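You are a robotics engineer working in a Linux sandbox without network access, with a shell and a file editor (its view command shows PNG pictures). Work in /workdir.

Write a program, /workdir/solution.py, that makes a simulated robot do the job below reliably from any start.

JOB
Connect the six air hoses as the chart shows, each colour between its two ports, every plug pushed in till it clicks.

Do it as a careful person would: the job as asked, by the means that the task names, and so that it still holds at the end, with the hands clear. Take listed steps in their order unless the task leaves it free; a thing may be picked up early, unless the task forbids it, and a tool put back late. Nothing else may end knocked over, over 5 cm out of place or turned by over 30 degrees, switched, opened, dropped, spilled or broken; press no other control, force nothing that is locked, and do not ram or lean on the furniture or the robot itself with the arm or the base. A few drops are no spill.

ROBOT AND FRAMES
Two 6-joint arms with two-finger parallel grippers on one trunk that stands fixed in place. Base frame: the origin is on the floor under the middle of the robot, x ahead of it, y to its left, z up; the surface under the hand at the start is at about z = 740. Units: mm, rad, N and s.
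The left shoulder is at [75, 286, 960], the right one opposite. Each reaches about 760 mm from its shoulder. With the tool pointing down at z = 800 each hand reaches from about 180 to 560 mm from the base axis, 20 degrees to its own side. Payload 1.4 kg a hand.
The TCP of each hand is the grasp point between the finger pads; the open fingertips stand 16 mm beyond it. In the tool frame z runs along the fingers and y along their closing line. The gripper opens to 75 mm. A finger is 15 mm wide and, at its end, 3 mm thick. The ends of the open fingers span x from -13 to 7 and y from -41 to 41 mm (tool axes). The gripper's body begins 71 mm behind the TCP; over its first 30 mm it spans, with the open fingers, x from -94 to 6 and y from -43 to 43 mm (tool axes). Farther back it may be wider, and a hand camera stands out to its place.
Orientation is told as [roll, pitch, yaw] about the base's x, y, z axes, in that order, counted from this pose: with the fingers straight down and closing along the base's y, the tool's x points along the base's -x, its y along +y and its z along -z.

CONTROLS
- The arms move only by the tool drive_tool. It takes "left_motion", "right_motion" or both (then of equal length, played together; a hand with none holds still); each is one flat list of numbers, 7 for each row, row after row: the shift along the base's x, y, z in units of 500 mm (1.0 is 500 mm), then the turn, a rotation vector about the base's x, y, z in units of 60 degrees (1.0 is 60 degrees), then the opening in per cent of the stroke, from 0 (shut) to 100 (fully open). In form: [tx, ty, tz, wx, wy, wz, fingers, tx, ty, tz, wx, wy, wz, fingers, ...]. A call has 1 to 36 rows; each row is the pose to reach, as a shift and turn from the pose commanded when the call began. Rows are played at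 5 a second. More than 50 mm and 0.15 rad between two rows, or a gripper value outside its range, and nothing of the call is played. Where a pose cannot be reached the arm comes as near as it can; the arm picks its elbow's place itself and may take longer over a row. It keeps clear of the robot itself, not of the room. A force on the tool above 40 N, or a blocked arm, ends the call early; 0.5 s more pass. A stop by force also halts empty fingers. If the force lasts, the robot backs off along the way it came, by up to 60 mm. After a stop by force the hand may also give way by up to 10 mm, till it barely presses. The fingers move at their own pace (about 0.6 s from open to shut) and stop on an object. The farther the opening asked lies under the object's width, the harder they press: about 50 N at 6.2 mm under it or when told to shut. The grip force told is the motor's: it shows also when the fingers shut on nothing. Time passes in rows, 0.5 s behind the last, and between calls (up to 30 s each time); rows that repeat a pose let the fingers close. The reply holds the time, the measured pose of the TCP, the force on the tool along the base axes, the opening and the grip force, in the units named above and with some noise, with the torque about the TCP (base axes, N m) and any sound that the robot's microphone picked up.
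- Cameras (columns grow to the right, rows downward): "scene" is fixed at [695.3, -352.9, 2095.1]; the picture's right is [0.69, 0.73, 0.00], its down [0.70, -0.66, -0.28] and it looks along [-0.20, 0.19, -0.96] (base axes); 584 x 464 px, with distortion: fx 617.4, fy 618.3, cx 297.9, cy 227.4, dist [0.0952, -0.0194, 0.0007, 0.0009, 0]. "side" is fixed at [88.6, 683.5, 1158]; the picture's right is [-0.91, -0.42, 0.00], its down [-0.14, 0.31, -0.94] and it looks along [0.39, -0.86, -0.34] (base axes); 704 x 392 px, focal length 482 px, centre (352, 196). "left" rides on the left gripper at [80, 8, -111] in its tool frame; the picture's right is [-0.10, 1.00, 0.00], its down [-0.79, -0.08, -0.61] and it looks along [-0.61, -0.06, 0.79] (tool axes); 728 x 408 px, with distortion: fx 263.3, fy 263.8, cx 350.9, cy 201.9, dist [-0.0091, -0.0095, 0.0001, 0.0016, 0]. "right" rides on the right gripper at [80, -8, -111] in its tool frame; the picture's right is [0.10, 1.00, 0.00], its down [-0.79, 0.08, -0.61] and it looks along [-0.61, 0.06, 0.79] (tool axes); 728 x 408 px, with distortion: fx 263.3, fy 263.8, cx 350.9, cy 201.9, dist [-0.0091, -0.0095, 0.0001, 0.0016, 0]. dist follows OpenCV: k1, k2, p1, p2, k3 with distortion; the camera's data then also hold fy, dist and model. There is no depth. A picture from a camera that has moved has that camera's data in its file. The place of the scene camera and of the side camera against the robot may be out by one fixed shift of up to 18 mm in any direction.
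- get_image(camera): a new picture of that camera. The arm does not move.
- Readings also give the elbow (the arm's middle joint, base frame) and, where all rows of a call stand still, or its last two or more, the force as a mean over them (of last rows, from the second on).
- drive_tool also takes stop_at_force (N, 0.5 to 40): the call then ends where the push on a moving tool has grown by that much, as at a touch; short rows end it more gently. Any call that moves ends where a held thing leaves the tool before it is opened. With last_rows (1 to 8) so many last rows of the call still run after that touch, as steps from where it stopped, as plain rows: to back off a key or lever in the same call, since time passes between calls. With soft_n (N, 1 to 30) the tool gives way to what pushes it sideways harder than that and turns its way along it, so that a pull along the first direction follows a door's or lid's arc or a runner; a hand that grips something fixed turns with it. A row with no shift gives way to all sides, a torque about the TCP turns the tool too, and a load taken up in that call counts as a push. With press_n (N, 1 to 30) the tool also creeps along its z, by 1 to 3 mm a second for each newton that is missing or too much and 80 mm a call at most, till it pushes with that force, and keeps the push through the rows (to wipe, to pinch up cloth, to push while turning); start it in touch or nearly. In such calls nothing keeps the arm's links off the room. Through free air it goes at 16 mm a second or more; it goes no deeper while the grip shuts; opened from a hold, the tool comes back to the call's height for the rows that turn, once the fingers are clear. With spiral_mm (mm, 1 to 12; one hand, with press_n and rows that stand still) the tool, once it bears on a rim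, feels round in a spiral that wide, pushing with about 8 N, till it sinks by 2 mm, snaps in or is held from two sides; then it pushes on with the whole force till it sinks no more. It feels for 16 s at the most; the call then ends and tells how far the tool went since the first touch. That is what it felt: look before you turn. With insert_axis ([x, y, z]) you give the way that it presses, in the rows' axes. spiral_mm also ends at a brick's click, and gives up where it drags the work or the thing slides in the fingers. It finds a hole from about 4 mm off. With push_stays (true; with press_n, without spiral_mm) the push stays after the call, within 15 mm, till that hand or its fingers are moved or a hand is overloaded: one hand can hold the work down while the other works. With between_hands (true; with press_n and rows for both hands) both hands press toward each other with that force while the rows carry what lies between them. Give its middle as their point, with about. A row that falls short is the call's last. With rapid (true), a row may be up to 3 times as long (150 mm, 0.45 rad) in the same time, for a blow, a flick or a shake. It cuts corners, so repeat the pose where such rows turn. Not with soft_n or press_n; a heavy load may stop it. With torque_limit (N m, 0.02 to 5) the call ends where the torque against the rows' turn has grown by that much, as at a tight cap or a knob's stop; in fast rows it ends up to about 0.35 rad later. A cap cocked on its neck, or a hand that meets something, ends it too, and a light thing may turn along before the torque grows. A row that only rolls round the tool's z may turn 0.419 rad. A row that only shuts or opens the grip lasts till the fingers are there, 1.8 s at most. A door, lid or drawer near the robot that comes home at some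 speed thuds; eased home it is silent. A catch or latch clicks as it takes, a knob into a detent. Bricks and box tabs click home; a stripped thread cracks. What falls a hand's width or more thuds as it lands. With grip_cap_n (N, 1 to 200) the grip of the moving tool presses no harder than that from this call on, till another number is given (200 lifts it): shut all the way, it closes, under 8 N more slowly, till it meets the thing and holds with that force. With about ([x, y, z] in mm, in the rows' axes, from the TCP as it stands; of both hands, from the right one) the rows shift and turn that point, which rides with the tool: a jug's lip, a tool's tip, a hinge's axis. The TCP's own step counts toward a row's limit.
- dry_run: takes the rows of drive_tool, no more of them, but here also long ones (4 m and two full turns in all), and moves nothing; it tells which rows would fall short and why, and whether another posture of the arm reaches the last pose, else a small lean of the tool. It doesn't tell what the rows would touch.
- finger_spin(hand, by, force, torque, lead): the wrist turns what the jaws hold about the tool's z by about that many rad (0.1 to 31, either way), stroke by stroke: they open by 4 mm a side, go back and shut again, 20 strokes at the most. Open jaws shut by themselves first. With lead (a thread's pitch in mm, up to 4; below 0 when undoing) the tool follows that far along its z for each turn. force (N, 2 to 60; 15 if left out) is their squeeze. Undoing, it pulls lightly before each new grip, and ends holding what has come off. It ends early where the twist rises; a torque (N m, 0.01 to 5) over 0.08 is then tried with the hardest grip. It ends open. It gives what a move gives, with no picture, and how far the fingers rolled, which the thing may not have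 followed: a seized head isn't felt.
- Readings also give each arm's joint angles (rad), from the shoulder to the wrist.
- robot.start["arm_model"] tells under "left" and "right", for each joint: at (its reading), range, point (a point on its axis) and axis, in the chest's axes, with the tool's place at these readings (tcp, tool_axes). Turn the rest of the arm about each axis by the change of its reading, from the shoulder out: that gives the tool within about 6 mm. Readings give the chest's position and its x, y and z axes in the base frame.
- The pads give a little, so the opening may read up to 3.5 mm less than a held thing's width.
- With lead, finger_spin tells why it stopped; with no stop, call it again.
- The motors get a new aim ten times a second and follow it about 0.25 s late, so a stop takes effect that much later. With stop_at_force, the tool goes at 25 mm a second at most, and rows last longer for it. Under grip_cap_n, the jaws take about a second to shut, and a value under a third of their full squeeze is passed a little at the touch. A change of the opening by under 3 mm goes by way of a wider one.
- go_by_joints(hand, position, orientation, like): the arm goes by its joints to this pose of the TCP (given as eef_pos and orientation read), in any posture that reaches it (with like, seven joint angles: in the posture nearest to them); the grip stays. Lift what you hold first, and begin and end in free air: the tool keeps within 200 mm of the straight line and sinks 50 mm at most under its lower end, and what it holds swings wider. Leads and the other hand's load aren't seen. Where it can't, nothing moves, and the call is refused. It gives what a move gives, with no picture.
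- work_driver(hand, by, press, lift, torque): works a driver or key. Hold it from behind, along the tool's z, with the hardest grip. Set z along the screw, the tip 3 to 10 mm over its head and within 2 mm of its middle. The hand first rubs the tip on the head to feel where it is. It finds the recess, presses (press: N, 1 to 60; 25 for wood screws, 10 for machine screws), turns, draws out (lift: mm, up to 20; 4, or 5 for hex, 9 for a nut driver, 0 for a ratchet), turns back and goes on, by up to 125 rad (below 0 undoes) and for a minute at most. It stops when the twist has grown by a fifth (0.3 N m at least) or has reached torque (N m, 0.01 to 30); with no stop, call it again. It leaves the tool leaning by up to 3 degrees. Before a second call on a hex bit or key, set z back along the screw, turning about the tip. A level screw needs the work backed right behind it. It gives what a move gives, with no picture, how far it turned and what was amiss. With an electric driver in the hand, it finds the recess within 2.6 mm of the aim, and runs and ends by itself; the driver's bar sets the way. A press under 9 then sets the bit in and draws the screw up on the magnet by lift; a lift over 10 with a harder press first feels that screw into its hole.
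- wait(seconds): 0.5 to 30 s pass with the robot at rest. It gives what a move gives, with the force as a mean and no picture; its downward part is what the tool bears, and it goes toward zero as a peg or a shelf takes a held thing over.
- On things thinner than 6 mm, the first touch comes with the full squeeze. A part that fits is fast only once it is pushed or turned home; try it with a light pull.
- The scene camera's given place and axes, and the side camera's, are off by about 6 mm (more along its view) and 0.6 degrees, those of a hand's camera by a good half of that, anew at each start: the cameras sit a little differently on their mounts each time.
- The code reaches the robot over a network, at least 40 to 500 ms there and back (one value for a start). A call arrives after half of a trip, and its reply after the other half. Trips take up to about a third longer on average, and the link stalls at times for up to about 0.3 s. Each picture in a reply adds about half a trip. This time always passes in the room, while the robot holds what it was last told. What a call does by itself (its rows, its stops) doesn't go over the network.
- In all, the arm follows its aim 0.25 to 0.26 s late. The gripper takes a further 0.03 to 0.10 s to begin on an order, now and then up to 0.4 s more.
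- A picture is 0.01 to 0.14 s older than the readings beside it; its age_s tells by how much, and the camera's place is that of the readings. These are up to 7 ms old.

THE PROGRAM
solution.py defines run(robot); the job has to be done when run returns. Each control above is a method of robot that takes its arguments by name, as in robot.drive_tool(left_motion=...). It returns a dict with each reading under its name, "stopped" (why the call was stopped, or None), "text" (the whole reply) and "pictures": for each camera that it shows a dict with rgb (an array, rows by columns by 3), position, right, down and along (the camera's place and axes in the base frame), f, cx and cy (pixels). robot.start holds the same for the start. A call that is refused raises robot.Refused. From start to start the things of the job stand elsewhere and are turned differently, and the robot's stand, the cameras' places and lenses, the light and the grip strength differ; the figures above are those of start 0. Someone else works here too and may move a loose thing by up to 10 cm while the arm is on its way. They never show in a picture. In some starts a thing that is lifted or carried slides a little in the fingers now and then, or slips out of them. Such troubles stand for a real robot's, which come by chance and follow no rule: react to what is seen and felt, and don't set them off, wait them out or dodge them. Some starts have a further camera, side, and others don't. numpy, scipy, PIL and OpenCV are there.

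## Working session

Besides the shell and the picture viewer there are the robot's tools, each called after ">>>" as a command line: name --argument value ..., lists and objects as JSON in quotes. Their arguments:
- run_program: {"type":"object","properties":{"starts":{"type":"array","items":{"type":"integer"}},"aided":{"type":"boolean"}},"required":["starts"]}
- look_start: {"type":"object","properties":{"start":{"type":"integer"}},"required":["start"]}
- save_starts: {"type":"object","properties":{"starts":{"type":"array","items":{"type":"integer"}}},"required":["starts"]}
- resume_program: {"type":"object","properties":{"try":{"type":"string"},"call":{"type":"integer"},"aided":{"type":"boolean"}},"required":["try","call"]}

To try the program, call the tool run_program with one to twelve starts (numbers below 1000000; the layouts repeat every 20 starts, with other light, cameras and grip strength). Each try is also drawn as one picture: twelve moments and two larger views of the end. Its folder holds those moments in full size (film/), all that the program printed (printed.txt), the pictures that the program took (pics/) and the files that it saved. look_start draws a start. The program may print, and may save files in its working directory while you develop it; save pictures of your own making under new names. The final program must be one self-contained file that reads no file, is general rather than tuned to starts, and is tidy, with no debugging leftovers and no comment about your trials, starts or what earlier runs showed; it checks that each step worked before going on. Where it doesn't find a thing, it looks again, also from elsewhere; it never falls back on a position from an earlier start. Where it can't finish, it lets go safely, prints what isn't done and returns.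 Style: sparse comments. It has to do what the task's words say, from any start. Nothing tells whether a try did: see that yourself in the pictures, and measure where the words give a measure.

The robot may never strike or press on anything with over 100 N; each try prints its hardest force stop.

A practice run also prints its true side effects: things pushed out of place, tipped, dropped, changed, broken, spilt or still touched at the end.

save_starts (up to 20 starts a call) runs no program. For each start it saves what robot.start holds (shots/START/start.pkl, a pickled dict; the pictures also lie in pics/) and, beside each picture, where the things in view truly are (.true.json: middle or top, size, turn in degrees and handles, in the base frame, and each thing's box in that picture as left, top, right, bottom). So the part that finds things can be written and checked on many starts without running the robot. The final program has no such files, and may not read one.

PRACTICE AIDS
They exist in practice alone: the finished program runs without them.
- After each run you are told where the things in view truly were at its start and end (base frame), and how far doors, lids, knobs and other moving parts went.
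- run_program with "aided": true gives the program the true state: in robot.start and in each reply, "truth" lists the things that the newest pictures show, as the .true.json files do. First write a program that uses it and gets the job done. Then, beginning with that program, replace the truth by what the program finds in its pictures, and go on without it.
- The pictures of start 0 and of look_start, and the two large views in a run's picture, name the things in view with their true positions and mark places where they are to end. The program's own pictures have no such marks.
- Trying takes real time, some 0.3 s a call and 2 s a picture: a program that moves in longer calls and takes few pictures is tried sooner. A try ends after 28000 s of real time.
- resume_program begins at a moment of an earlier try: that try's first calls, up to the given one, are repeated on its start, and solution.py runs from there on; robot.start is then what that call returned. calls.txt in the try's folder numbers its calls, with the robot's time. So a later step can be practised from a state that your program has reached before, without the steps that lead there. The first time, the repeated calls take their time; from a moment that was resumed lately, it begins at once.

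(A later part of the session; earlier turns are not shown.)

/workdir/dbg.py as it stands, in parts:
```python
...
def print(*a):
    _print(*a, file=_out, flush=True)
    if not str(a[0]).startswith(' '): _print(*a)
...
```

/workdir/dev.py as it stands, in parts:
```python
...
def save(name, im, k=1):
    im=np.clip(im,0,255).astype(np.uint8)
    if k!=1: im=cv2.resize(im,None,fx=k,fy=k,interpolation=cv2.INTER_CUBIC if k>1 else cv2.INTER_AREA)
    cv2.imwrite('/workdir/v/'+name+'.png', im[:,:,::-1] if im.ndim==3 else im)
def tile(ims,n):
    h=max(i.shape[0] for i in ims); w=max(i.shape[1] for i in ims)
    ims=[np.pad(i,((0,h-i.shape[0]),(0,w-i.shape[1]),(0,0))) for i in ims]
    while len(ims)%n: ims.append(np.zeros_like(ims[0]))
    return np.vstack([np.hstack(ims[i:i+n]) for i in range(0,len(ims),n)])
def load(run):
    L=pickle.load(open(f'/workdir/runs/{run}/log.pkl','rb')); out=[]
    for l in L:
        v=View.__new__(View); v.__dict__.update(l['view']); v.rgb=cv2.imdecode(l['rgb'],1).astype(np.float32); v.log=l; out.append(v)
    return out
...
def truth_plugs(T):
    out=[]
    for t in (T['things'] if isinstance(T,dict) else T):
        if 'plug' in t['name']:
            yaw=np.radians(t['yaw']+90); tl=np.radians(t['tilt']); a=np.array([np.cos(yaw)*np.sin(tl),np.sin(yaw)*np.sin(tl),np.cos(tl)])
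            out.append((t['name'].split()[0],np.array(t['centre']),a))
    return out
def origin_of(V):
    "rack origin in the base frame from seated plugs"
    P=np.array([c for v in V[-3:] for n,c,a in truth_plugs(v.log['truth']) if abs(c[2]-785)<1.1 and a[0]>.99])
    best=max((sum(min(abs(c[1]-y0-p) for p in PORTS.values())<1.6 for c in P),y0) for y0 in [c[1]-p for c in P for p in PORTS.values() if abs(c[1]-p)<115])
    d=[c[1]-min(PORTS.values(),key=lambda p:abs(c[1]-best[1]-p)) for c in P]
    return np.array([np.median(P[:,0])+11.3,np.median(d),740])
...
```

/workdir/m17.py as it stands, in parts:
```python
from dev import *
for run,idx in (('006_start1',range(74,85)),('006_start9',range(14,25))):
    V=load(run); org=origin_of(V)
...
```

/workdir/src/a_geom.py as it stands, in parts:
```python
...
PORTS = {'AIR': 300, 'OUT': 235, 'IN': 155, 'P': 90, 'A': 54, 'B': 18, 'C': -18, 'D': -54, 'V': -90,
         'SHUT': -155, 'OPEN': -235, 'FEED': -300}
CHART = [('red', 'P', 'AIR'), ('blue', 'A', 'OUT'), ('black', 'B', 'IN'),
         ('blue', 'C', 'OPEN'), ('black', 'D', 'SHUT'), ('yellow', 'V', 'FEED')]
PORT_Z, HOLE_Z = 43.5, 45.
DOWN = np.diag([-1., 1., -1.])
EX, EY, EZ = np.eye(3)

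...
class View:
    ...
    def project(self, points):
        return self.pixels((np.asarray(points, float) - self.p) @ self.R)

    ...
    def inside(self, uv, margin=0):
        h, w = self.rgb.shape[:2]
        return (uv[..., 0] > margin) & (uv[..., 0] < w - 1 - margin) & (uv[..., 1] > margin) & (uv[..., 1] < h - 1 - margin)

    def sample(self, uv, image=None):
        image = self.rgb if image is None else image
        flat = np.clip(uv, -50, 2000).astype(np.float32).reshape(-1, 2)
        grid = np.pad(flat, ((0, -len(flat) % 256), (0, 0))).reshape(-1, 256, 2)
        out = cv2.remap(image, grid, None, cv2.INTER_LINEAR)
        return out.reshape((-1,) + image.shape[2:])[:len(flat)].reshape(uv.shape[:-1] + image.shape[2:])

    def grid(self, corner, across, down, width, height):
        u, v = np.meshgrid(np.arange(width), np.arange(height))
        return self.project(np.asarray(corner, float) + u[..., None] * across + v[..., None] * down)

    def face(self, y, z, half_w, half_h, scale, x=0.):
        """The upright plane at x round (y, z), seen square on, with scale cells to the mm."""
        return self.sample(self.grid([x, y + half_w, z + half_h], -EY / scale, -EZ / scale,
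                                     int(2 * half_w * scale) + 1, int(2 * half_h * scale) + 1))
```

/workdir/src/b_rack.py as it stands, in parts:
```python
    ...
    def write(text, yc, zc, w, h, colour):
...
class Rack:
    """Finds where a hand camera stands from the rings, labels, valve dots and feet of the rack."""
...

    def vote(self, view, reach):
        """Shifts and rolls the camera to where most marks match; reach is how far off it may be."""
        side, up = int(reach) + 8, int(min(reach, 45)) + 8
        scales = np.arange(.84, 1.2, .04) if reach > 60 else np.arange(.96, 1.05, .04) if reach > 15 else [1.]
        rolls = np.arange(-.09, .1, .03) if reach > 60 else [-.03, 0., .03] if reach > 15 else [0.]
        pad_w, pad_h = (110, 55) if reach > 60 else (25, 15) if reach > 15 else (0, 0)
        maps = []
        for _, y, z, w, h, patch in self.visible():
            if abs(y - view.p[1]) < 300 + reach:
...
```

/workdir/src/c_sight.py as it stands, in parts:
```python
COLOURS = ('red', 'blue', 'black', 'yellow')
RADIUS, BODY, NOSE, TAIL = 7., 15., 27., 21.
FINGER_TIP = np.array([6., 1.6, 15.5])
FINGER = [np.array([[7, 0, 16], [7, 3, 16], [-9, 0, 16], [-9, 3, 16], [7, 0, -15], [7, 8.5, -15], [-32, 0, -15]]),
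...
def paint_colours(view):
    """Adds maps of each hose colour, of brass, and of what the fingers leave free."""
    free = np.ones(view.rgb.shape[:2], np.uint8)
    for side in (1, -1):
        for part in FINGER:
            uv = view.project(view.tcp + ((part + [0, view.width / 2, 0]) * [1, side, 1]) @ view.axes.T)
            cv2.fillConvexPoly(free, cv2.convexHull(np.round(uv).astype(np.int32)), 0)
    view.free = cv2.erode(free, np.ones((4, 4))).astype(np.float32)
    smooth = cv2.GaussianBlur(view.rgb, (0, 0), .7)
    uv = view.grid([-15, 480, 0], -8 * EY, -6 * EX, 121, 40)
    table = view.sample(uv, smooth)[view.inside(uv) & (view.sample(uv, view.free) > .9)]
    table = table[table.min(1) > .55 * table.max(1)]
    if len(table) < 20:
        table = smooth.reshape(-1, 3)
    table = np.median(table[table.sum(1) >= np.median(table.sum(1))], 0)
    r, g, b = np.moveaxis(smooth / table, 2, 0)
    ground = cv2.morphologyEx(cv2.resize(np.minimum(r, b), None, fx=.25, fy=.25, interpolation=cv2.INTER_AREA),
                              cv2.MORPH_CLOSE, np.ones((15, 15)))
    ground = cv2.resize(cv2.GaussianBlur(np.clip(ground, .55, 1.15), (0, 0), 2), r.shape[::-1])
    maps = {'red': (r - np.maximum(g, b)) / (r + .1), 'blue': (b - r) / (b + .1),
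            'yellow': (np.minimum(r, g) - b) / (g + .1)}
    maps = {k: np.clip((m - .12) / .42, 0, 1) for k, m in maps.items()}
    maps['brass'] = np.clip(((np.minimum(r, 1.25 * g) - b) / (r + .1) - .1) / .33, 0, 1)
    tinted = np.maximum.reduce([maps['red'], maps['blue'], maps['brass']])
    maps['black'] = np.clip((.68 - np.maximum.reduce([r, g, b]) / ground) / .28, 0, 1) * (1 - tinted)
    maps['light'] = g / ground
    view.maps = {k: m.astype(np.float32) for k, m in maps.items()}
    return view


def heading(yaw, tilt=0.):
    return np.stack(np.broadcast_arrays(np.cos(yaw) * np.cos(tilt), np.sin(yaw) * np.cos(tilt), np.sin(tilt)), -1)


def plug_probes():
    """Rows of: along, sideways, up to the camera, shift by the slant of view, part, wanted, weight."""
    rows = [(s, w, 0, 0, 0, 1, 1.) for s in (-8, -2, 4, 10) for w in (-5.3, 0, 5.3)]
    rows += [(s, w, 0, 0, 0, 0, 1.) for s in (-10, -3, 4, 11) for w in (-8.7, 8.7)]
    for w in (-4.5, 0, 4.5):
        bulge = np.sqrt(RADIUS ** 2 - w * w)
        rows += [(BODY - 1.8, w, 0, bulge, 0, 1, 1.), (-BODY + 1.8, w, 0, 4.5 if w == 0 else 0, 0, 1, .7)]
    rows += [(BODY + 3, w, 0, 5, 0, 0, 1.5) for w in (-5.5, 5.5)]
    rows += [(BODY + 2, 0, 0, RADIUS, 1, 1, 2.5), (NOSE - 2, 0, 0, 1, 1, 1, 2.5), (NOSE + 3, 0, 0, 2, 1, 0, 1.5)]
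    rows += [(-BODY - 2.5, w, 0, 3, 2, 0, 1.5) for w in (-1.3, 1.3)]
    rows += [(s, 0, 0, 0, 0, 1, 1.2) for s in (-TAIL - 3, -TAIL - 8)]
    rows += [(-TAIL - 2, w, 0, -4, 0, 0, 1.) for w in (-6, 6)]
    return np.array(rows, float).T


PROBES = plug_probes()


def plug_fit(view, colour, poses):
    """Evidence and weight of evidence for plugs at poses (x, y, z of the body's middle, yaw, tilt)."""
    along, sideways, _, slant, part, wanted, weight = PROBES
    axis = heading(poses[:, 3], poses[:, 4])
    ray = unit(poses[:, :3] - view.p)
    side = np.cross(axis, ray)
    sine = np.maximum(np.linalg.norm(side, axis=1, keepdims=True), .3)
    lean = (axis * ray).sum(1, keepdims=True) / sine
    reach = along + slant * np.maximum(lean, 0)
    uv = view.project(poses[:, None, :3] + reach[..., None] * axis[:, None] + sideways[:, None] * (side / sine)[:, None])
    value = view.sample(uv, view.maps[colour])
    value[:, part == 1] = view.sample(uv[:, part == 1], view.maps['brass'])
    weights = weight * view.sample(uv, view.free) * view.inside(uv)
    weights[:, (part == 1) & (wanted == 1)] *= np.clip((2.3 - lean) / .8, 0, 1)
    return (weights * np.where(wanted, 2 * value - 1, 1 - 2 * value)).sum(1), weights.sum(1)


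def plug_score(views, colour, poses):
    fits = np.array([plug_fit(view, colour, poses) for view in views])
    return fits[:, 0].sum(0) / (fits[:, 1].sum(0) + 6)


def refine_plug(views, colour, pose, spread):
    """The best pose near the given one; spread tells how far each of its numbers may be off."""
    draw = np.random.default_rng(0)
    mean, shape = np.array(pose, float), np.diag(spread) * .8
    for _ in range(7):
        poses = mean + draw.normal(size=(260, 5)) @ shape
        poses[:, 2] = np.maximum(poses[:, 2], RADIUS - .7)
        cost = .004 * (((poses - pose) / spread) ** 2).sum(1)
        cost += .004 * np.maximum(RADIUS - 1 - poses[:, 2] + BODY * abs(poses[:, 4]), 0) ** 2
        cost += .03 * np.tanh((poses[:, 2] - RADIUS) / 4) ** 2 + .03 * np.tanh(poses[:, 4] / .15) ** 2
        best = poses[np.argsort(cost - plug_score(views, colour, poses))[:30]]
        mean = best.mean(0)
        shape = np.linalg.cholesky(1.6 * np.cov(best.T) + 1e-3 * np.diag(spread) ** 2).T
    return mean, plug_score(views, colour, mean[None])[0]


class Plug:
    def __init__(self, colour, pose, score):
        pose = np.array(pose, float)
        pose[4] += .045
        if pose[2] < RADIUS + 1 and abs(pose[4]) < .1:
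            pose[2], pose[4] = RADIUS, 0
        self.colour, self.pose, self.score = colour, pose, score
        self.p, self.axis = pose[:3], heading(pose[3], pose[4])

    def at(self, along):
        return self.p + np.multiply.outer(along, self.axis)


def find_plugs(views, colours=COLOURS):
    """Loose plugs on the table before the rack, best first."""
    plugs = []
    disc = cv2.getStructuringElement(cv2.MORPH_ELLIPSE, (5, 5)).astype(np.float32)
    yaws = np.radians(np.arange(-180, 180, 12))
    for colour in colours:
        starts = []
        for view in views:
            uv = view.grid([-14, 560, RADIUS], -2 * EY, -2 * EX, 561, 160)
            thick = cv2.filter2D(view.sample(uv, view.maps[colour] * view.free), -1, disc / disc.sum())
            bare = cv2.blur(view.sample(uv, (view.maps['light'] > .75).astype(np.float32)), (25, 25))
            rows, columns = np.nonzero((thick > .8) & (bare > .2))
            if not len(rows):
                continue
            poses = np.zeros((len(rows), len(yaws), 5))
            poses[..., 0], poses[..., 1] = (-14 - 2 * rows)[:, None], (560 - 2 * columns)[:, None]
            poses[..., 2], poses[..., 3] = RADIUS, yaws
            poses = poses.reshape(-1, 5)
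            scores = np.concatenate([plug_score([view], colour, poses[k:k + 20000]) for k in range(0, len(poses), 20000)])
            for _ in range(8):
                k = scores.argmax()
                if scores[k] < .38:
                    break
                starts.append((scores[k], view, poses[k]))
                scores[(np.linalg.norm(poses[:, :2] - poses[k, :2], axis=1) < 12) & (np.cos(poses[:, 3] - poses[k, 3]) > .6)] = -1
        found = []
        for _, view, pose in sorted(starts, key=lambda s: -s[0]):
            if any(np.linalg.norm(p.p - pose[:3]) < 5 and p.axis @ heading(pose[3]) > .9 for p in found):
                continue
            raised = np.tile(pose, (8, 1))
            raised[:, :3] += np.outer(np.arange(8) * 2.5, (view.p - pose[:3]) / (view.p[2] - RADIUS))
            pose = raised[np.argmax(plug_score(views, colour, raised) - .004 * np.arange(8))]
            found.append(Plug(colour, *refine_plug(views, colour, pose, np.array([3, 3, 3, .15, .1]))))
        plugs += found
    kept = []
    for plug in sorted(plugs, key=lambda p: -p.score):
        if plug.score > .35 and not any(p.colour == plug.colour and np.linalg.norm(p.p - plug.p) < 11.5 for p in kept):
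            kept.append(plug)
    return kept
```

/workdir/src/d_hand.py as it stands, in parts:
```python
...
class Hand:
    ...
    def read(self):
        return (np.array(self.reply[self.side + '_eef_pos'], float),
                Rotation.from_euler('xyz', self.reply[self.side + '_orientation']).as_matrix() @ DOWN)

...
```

View /workdir/v/a.png

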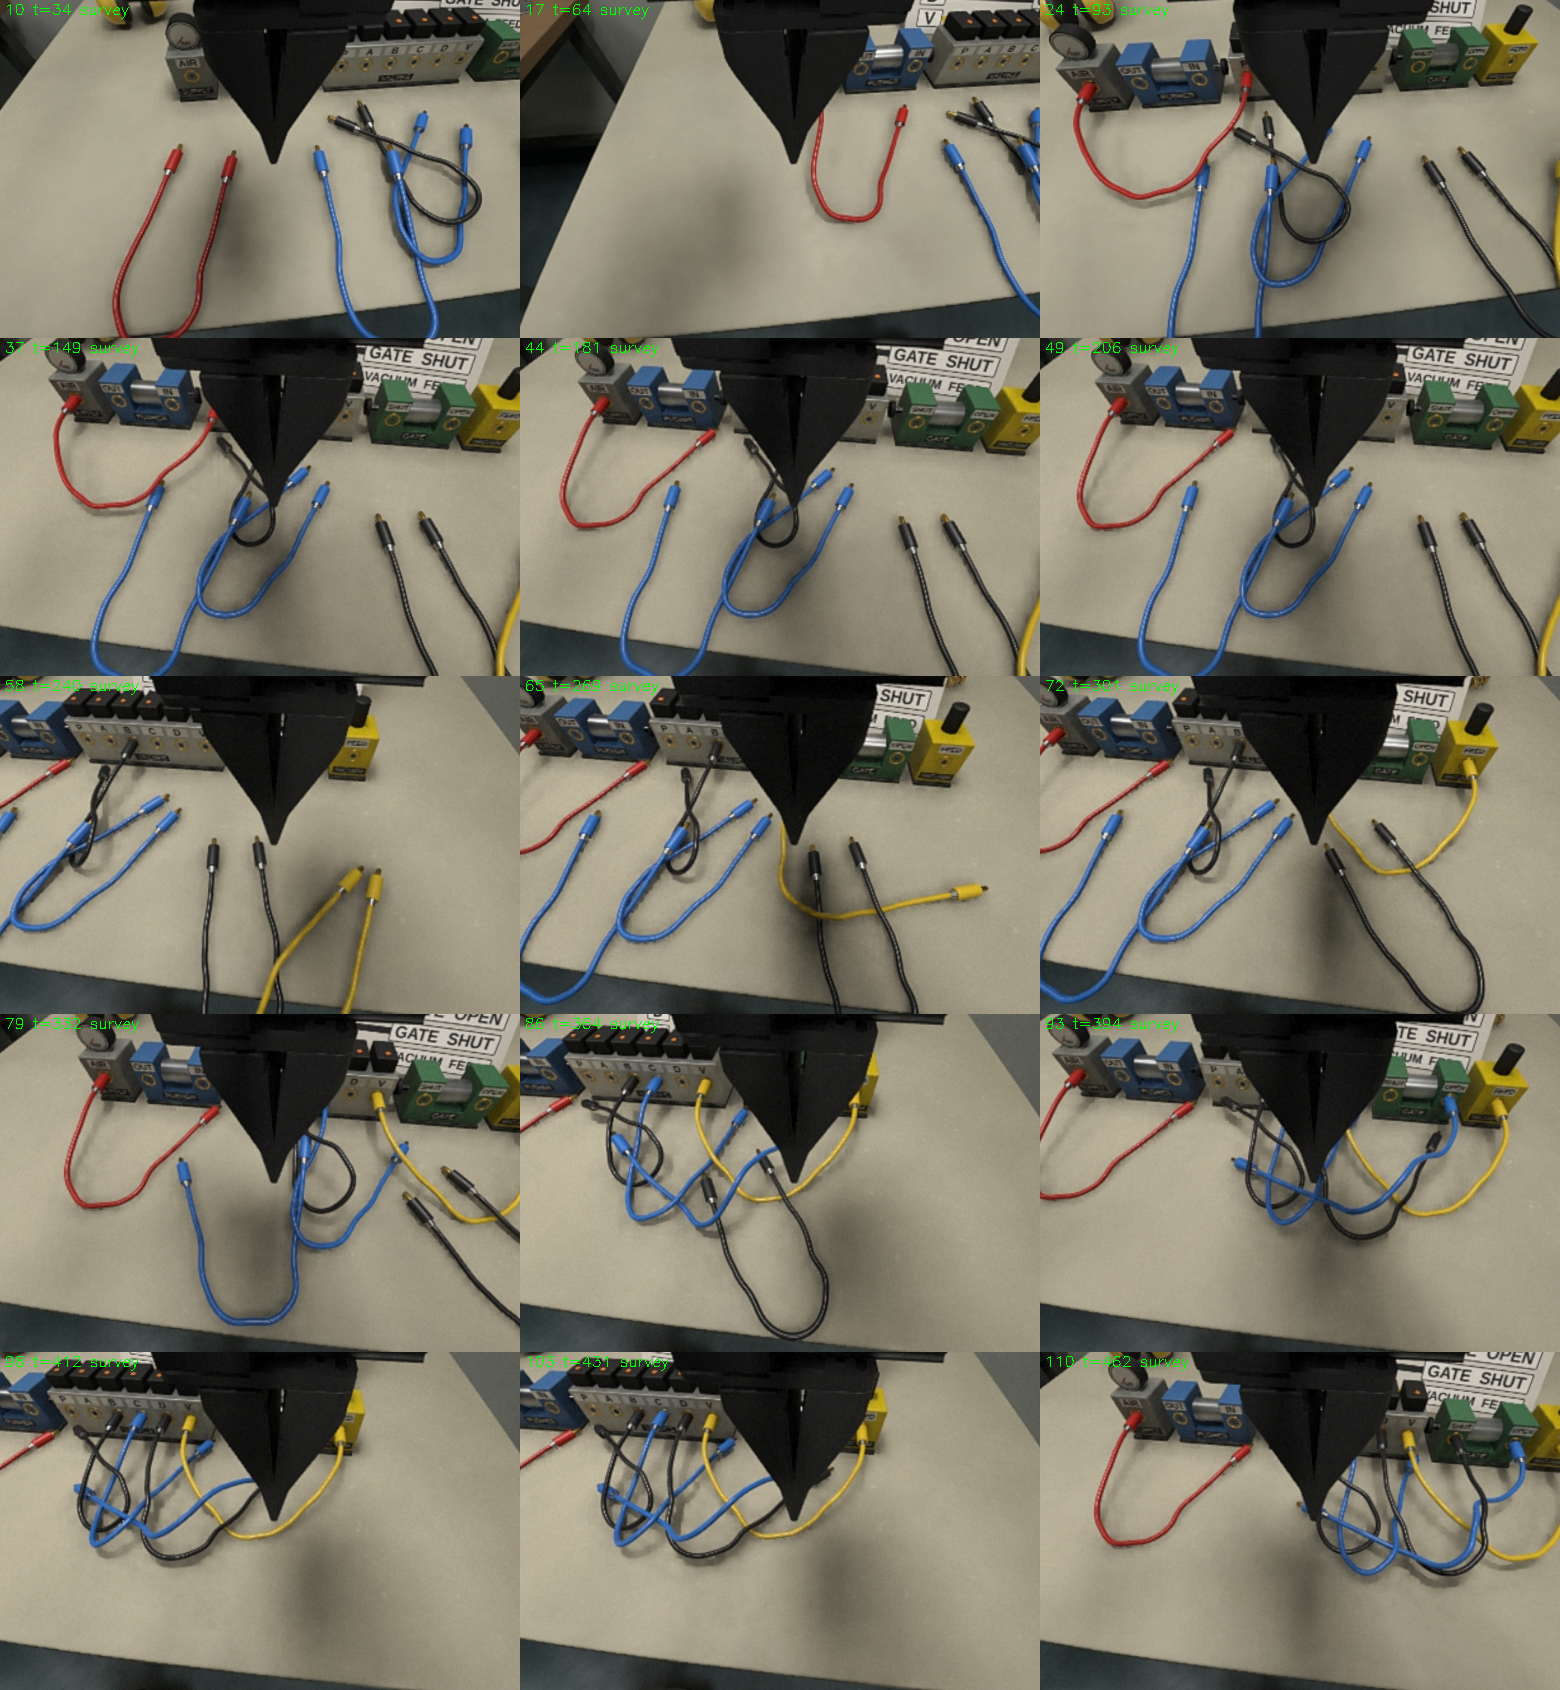

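```bash
cd /workdir && cat > m18.py <<'E'
from dev import *
V=load('006_start4')+load('006_start9')+load('006_start5')
ims=[]
for yc in (300,-300,90):
    c=[]
    for v in V:
        if not v.placed: continue
        u=v.project(np.array([[0,yc,130.],[0,yc,60]]))
        if v.inside(u,25).all() and np.linalg.norm(v.p-[0,yc,90])<340:
            paint_colours(v)
            if v.sample(u,v.free).min()>.9: c.append(v)
    c.sort(key=lambda v:v.p[1]); 
    for v in [c[0],c[len(c)//3],c[2*len(c)//3],c[-1]]:
        u=v.project([10,yc,90.]); k=4
        im=cv2.getRectSubPix(v.rgb,(97,97),(float(u[0]),float(u[1]))); im=cv2.resize(im,None,fx=k,fy=k,interpolation=cv2.INTER_CUBIC)
        im=np.clip(255*(np.clip(im,0,255)/np.percentile(v.rgb,90)*.8)**.75,0,255).astype(np.uint8)
        P=lambda p:tuple(np.round((v.project(np.array(p,float))-u+48.5)*k-.5).astype(int).tolist())
        for z in (74,90,100,110,120):
            cv2.line(im,P([0,yc,z]),P([20,yc,z]),(0,255,0),1); 
            for x in (0,10,20): cv2.circle(im,P([x,yc,z]),2,(255,0,255),-1)
        im=np.ascontiguousarray(im[::-1,::-1]); cv2.putText(im,str(np.round(v.p)),(4,14),0,.5,(255,255,0),1); ims.append(im)
save('a',tile(ims,4))
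E
python m18.py
```

```text
(no output)
```

View /workdir/v/a.png

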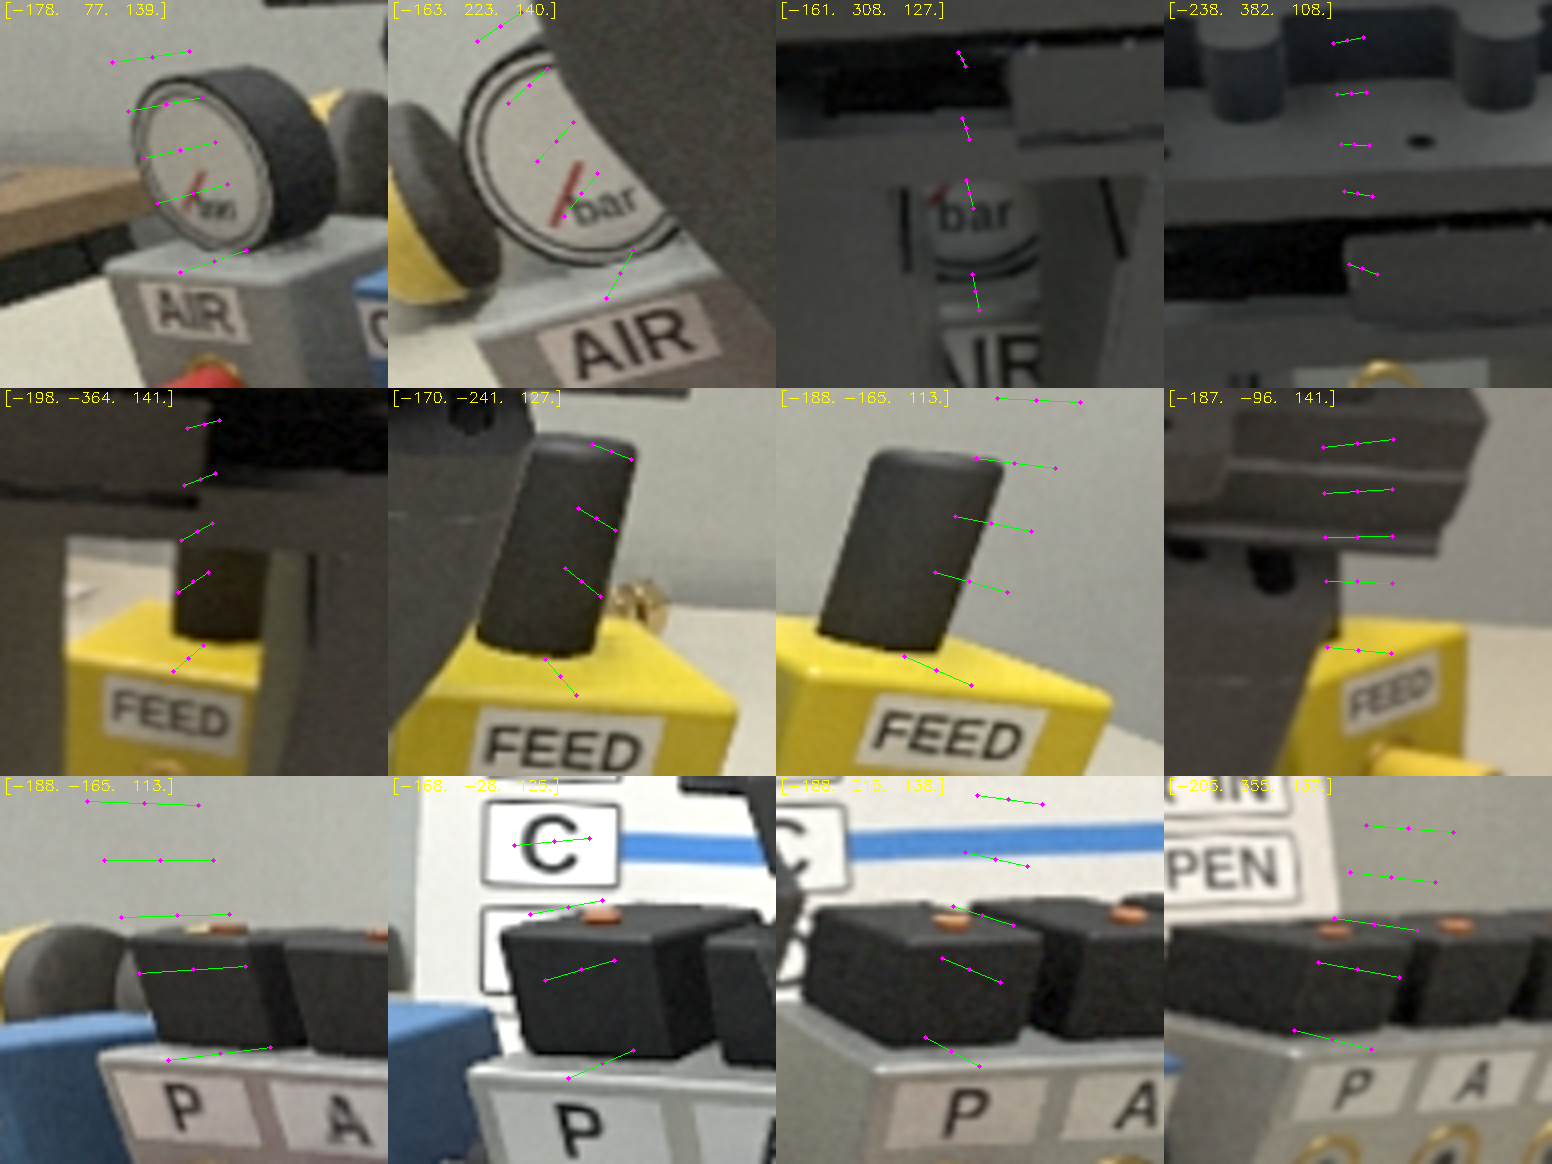

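```bash
cd /workdir && cp -r src src_v1 && cat > m19.py <<'E'
from dev import *
rack=Rack()
col={p:c for c,*ps in CHART for p in ps}
import collections
S=collections.defaultdict(list)
for s in (4,5,9,1,0,14):
    run='006_start%d'%s; V=load(run); org=origin_of(V)
    pairs=[i for i,v in enumerate(V[:-1]) if v.log['tag']=='survey' and V[i-1].log['tag']!='survey' and V[i+1].log['tag']=='survey'][1::2]+[len(V)-4,len(V)-2]
    for i in pairs:
        vs=[paint_colours(v) for v in V[i:i+2]]
        T=truth_plugs(vs[1].log['truth'])
        for port,y in PORTS.items():
            pts=np.array([[0,y,45.],[-30,y,45]])
            vis=[v for v in vs if v.inside(v.project(pts),12).all() and v.sample(v.project(pts),v.free).min()>.9 and abs(v.p[1]-y)<260]
            if not vis: continue
            isin=port in vs[0].log['filled']
            if isin and col[port]!='yellow': 
                isin=any(np.linalg.norm(c-org-[-11.3,y,45])<3 for n,c,a in T+truth_plugs(vs[0].log['truth']))
            m=[mm for mm in rack.marks if mm[0]==port][0]
            ncc=max(cv2.matchTemplate(v.face(y,PORT_Z,14,14,2),m[5][2],cv2.TM_CCOEFF_NORMED).max() for v in vis)
            pose,sc=refine_plug(vis,col[port],np.array([-15.5,y,45,0,-.045]),np.array([4,.7,.7,.04,.03]))
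            S[port,isin].append((ncc,sc,pose[0],len(vis)))
for port in PORTS:
    for isin in (True,False):
        a=np.array(S[port,isin])
        if len(a): print('%-5s %-5s n=%2d ncc %.2f..%.2f score %.2f..%.2f (med %.2f) x %.1f..%.1f (med %.1f)'%(port,isin,len(a),a[:,0].min(),a[:,0].max(),a[:,1].min(),a[:,1].max(),np.median(a[:,1]),a[:,2].min(),a[:,2].max(),np.median(a[:,2])))
E
time python m19.py
```

```text
AIR   True  n=23 ncc -0.07..0.12 score 0.60..0.70 (med 0.64) x -14.7..-12.9 (med -13.8)
AIR   False n= 3 ncc 0.75..0.81 score -0.05..-0.04 (med -0.05) x -17.3..-16.5 (med -16.6)
OUT   True  n=16 ncc -0.02..0.07 score 0.28..0.47 (med 0.42) x -15.4..-14.6 (med -15.1)
OUT   False n=15 ncc 0.62..0.70 score -0.12..0.03 (med -0.07) x -26.3..-16.1 (med -18.3)
IN    True  n=21 ncc 0.13..0.48 score 0.21..0.46 (med 0.30) x -18.3..-10.5 (med -14.3)
IN    False n=22 ncc 0.59..0.72 score -0.01..0.21 (med 0.16) x -18.2..-2.7 (med -8.3)
P     True  n=21 ncc 0.08..0.27 score 0.62..0.69 (med 0.66) x -15.3..-13.4 (med -14.2)
P     False n=19 ncc 0.77..0.85 score -0.11..-0.05 (med -0.06) x -17.6..-15.6 (med -16.5)
A     True  n=12 ncc -0.08..0.11 score 0.52..0.73 (med 0.56) x -15.8..-14.1 (med -14.9)
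A     False n=34 ncc 0.41..0.88 score -0.09..-0.04 (med -0.07) x -17.9..-13.3 (med -16.5)
B     True  n=29 ncc 0.30..0.41 score 0.34..0.62 (med 0.45) x -18.0..-11.5 (med -15.5)
B     False n=14 ncc 0.71..0.81 score -0.04..0.10 (med 0.02) x -20.6..-18.3 (med -19.8)
C     True  n=15 ncc -0.00..0.11 score 0.50..0.58 (med 0.55) x -15.4..-13.8 (med -14.8)
C     False n=26 ncc 0.69..0.83 score -0.11..-0.05 (med -0.07) x -17.5..-11.7 (med -16.6)
D     True  n=14 ncc 0.30..0.42 score 0.35..0.56 (med 0.47) x -17.2..-11.6 (med -15.6)
D     False n=34 ncc 0.41..0.88 score -0.05..0.04 (med -0.00) x -20.6..-14.0 (med -19.0)
V     True  n=23 ncc -0.18..0.79 score -0.07..0.68 (med 0.64) x -16.1..-13.7 (med -14.7)
V     False n=18 ncc 0.74..0.83 score -0.11..-0.05 (med -0.08) x -17.4..-15.4 (med -16.6)
SHUT  True  n=14 ncc 0.44..0.62 score 0.23..0.33 (med 0.29) x -17.4..-9.1 (med -15.0)
SHUT  False n=25 ncc 0.64..0.85 score 0.04..0.25 (med 0.17) x -19.7..-15.8 (med -17.8)
OPEN  True  n=15 ncc 0.03..0.08 score 0.43..0.54 (med 0.50) x -15.1..-13.7 (med -14.4)
OPEN  False n=20 ncc 0.05..0.85 score -0.08..0.51 (med -0.02) x -17.4..-14.8 (med -16.4)
FEED  True  n=28 ncc -0.30..0.74 score 0.26..0.46 (med 0.39) x -15.1..-11.7 (med -13.0)
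FEED  False n= 1 ncc 0.75..0.75 score 0.29..0.29 (med 0.29) x -14.1..-14.1 (med -14.1)
real	0m13.294s
user	0m11.466s
sys	0m1.352s
```

```bash
cd /workdir && python - <<'E'
import re
s=open('src/b_rack.py').read()
s=s.replace('''    def vote(self, view, reach):''','''    def bareness(self, views, port):
        """How well the port's ring and hole show where a seated plug would hide them; None if out of sight."""
        _, yc, zc, w, h, patch = next(mark for mark in self.marks if mark[0] == port)
        y, z = np.meshgrid(np.arange(w, -w - .1, -.5), np.arange(h, -h - .1, -.5) + zc - HOLE_Z)
        matches = []
        for view in views:
            uv = view.project([[0, yc + 9, zc], [0, yc - 9, zc], [0, yc, zc - 10]])
            if view.placed and abs(view.p[1] - yc) < 260 and view.inside(uv, 4).all() and view.sample(uv, view.free).min() > .9:
                lean = (view.p[1:] - [yc, HOLE_Z]) / view.p[0]
                hidden = np.min([np.hypot(y - x * lean[0], z - x * lean[1]) for x in range(1, 28, 2)], 0) < RADIUS - 1.5
                seen, drawn = (a[hidden] - a[hidden].mean(0) for a in (view.face(yc, zc, w, h, 2), patch[2]))
                matches.append((seen * drawn).sum() / np.sqrt(((seen ** 2 + 9).sum()) * (drawn ** 2).sum()))
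        return max(matches, default=None)

    def vote(self, view, reach):''')
open('src/b_rack.py','w').write(s)
s=open('src/c_sight.py').read()
s=s.replace('''RADIUS, BODY, NOSE, TAIL = 7., 15., 27., 21.
''','')
open('src/c_sight.py','w').write(s)
s=open('src/a_geom.py').read()
s=s.replace('''PORT_Z, HOLE_Z = 43.5, 45.
''','''PORT_Z, HOLE_Z = 43.5, 45.
RADIUS, BODY, NOSE, TAIL = 7., 15., 27., 21.
''')
open('src/a_geom.py','w').write(s)
s=open('m19.py').read()
s=s.replace("ncc=max(cv2.matchTemplate(v.face(y,PORT_Z,14,14,2),m[5][2],cv2.TM_CCOEFF_NORMED).max() for v in vis)","ncc=rack.bareness(vs,port)\n            if ncc is None: continue")
s=s.replace("'%-5s %-5s n=%2d ncc %.2f..%.2f score %.2f..%.2f (med %.2f) x %.1f..%.1f (med %.1f)'%(port,isin,len(a),a[:,0].min(),a[:,0].max(),a[:,1].min(),a[:,1].max(),np.median(a[:,1]),a[:,2].min(),a[:,2].max(),np.median(a[:,2]))","port,isin,np.percentile(a[:,0],[0,10,50,90,100])")
open('m19.py','w').write(s)
E
python m19.py
```

```text
AIR True [0.   0.02 0.15 0.25 0.29]
AIR False [0.85 0.85 0.86 0.87 0.87]
OUT True [-0.09 -0.03  0.05  0.1   0.12]
OUT False [0.58 0.59 0.62 0.65 0.66]
IN True [-0.14 -0.12  0.11  0.12  0.13]
IN False [0.55 0.58 0.62 0.65 0.67]
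P True [0.13 0.15 0.19 0.22 0.23]
P False [0.83 0.87 0.89 0.91 0.92]
A True [-0.05  0.04  0.13  0.19  0.21]
A False [0.82 0.85 0.89 0.9  0.92]
B True [0.02 0.14 0.21 0.26 0.31]
B False [0.86 0.86 0.88 0.9  0.9 ]
C True [0.1  0.13 0.14 0.18 0.21]
C False [0.8  0.86 0.88 0.9  0.93]
D True [0.11 0.13 0.23 0.24 0.26]
D False [0.83 0.84 0.87 0.9  0.93]
V True [0.05 0.09 0.16 0.23 0.88]
V False [0.84 0.85 0.88 0.9  0.91]
SHUT True [0.07 0.08 0.11 0.13 0.16]
SHUT False [0.69 0.72 0.78 0.81 0.82]
OPEN True [0.04 0.07 0.1  0.12 0.12]
OPEN False [0.02 0.04 0.72 0.8  0.82]
FEED True [-0.18  0.05  0.17  0.78  0.87]
FEED False [0.87 0.87 0.87 0.87 0.87]
```

```bash
cd /workdir && python - <<'E'
s=open('src/c_sight.py').read()
s=s.replace('''    maps['light'] = g / ground
''','''    maps['light'] = g / ground
    for colour in COLOURS:
        maps['not ' + colour] = np.maximum.reduce([maps[other] for other in COLOURS if other != colour])
''')
s=s.replace('''def plug_fit(view, colour, poses):
    """Evidence and weight of evidence for plugs at poses (x, y, z of the body's middle, yaw, tilt)."""
    along, sideways, _, slant, part, wanted, weight = PROBES
    axis = heading(poses[:, 3], poses[:, 4])
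''','''def plug_fit(view, colour, poses, excuse):
    """Evidence and weight of evidence for plugs at poses (x, y, z of the body's middle, yaw, tilt).
    Parts behind hoses of other colours are excused by the given share."""
    along, sideways, slant, part, wanted, weight = PROBES
    axis = heading(poses[:, 3], poses[:, 4] - TILT_BIAS)
''')
s=s.replace('''    return (weights * np.where''','''    if excuse:
        weights *= 1 - excuse * wanted * view.sample(uv, view.maps['not ' + colour]) * (1 - value)
    return (weights * np.where''')
s=s.replace('''def plug_score(views, colour, poses):
    fits = np.array([plug_fit(view, colour, poses) for view in views])''','''def plug_score(views, colour, poses, excuse=0.):
    fits = np.array([plug_fit(view, colour, poses, excuse) for view in views])''')
a=s.index('def plug_probes'); b=s.index('PROBES = plug_probes()')
s=s[:a]+'''def plug_probes():
    """Rows of: along, sideways, shift by the slant of view, part (body, brass, collar), wanted, weight."""
    rows = [(s, w, 0, 0, 1, 1.) for s in (-8, -2, 4, 10) for w in (-5.3, 0, 5.3)]
    rows += [(s, w, 0, 0, 0, 1.) for s in (-10, -3, 4, 11) for w in (-8.7, 8.7)]
    for w in (-4.5, 0, 4.5):
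        bulge = np.sqrt(RADIUS ** 2 - w * w)
        rows += [(BODY - 1.8, w, bulge, 0, 1, 1.), (-BODY + 1.8, w, 4.5 if w == 0 else 0, 0, 1, .7)]
    rows += [(BODY + 3, w, 5, 0, 0, 1.5) for w in (-5.5, 5.5)]
    rows += [(BODY + 2, 0, RADIUS, 1, 1, 2.5), (NOSE - 2, 0, 1, 1, 1, 2.5), (NOSE + 3, 0, 2, 1, 0, 1.5)]
    rows += [(-BODY - 2.5, w, 3, 2, 0, 1.5) for w in (-1.3, 1.3)]
    rows += [(s, 0, 0, 0, 1, 1.2) for s in (-TAIL - 3, -TAIL - 8)]
    rows += [(-TAIL - 2, w, -4, 0, 0, 1.) for w in (-6, 6)]
    return np.array(rows, float).T


'''+s[b:].replace('PROBES = plug_probes()','PROBES, TILT_BIAS = plug_probes(), .045',1)
a=s.index('def refine_plug'); b=s.index('def find_plugs')
s=s[:a]+'''class Plug:
    def __init__(self, colour, pose, score=1.):
        pose = np.array(pose, float)
        if pose[2] < RADIUS + 1 and abs(pose[4]) < .1:
            pose[2], pose[4] = RADIUS, 0
        self.colour, self.pose, self.score = colour, pose, score
        self.p, self.axis = pose[:3], heading(pose[3], pose[4])

    def at(self, along):
        return self.p + np.multiply.outer(along, self.axis)


def seated(port):
    return Plug(next(line[0] for line in CHART if port in line), [-BODY - .5, PORTS[port], HOLE_Z, 0, 0])


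def fit_plug(views, colour, pose, spread, excuse=.4):
    """The best plug near the given pose; spread tells how far each of its numbers may be off."""
    draw = np.random.default_rng(0)
    mean, shape = np.array(pose, float), np.diag(spread) * .8
    for _ in range(7):
        poses = mean + draw.normal(size=(260, 5)) @ shape
        poses[:, 2] = np.maximum(poses[:, 2], RADIUS - .7)
        cost = .004 * (((poses - pose) / spread) ** 2).sum(1)
        cost += .004 * np.maximum(RADIUS - 1 - poses[:, 2] + BODY * abs(poses[:, 4]), 0) ** 2
        cost += .03 * np.tanh((poses[:, 2] - RADIUS) / 4) ** 2 + .03 * np.tanh(poses[:, 4] / .15) ** 2
        best = poses[np.argsort(cost - plug_score(views, colour, poses, excuse))[:30]]
        mean = best.mean(0)
        shape = np.linalg.cholesky(1.6 * np.cov(best.T) + 1e-3 * np.diag(spread) ** 2).T
    return Plug(colour, mean, plug_score(views, colour, mean[None], excuse)[0])


'''+s[b:]
s=s.replace('''uv = view.grid([-14, 560, RADIUS], -2 * EY, -2 * EX, 561, 160)''','''uv = view.grid([-14, view.p[1] + 380, RADIUS], -2 * EY, -2 * EX, 381, 116)''')
s=s.replace('''(560 - 2 * columns)[:, None]''','''(view.p[1] + 380 - 2 * columns)[:, None]''')
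s=s.replace('''            raised = np.tile(pose, (8, 1))
            raised[:, :3] += np.outer(np.arange(8) * 2.5, (view.p - pose[:3]) / (view.p[2] - RADIUS))
            pose = raised[np.argmax(plug_score(views, colour, raised) - .004 * np.arange(8))]
            found.append(Plug(colour, *refine_plug(views, colour, pose, np.array([3, 3, 3, .15, .1]))))
''','''            raised = np.tile(pose, (20, 1))
            raised[:, :3] += np.outer(np.arange(20) * 2.5, (view.p - pose[:3]) / (view.p[2] - RADIUS))
            pose = raised[np.argmax(plug_score(views, colour, raised) - .004 * np.arange(20))]
            if not any(np.linalg.norm(p.p - pose[:3]) < 5 and p.axis @ heading(pose[3]) > .9 for p in found):
                found.append(fit_plug(views, colour, pose, [3, 3, 3, .15, .1 + (pose[2] - RADIUS) / 150]))
''')
s=s.replace('''            if any(np.linalg.norm(p.p - pose[:3]) < 5 and p.axis @ heading(pose[3]) > .9 for p in found):
                continue
''','')
open('src/c_sight.py','w').write(s)
E
cat > m20.py <<'E'
from dev import *
import re
# accuracy of single-view refits at hover and low hover; link lengths
E=[]
for s in (4,5,9,1,0,14):
    run='006_start%d'%s; V=load(run); org=origin_of(V)
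    for i,v in enumerate(V[:-1]):
        if v.log['tag']=='pick' and V[i-1].log['tag']!='pick' and V[i+1].log['tag']=='pick':
            for k in (0,1):
                w=paint_colours(V[i+k]); T=truth_plugs(w.log['truth'])
                if not T: continue
                tip=V[i+1].tcp-[0,0,25]
                n,c,a=min(T,key=lambda t:np.linalg.norm(t[1]-org-tip))
                if a@V[i+1].axes[:,0]>0: a=-a
                mid=c-org-4*a
                if np.linalg.norm(mid-tip)>25: continue
                pose=np.r_[mid,np.arctan2(a[1],a[0]),np.arcsin(a[2])]
                rng=np.random.default_rng(i); start=pose+rng.normal(size=5)*[1.2,1.2,.3,.04,0]
                row=[k]
                for ex in (0,.8):
                    p=fit_plug([w],n,start,[2,2,.8,.08,.03],ex); d=p.p-mid
                    row+=[p.score,d@a,d@np.cross(EZ,a),d[2],np.degrees(p.pose[3]-pose[3])]
                E.append(row)
                if row[6]<.45 or abs(row[7])>2.5 or abs(row[8])>1.5: print(s,i+k,n,np.array(row))
E=np.array(E)
for k in (0,1):
    e=E[E[:,0]==k][:,1:]; print(k,len(e),'mean',e.mean(0),'\n   sd',e.std(0))
E
time python m20.py
```

```text
4 89 black [ 0.    0.38  0.82  4.52  0.    5.53  0.41  0.85 -0.58  0.   -5.75]
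4 90 black [1.   0.29 0.52 3.64 0.   0.67 0.44 1.06 3.95 0.   0.69]
5 102 blue [ 1.    0.43  2.48 -0.02  0.   -3.34  0.45  0.43 -0.7   0.    1.88]
1 109 black [ 1.    0.63  0.94  1.56  0.   -5.94  0.63  0.94  1.56  0.   -5.94]
1 116 black [ 1.    0.39  0.77  1.47  0.   -4.98  0.4   0.71  1.46  0.   -4.95]
0 81 blue [ 0.    0.79  2.7  -0.35  0.    0.37  0.79  2.78 -0.34  0.    0.41]
0 88 black [0.   0.54 3.11 0.32 0.   0.11 0.54 3.16 0.3  0.   0.12]
0 89 black [ 1.    0.36  0.89 -1.01  0.    3.    0.42  0.95 -1.11  0.    2.28]
0 101 black [ 1.    0.38  0.28 -0.41 -0.72  1.87  0.39  0.24 -0.45 -0.72  1.89]
14 112 black [ 0.    0.56 -2.73 -0.65 -1.44 -0.94  0.56 -2.76 -0.64 -1.44 -0.93]
14 113 black [1.   0.47 2.68 0.88 0.14 3.63 0.47 2.68 0.88 0.14 3.63]
0 67 mean [ 0.72  1.18  0.11 -0.05 -0.41  0.75  1.05  0.05 -0.06 -0.37] 
   sd [0.12 0.96 0.69 0.25 2.48 0.08 0.88 0.44 0.25 2.48]
1 67 mean [ 0.59  1.02  0.2  -0.02 -0.34  0.64  0.79  0.18 -0.02 -0.27] 
   sd [0.13 1.1  0.67 0.19 2.33 0.09 0.92 0.72 0.18 2.51]
real	0m11.267s
user	0m9.231s
sys	0m1.711s
```

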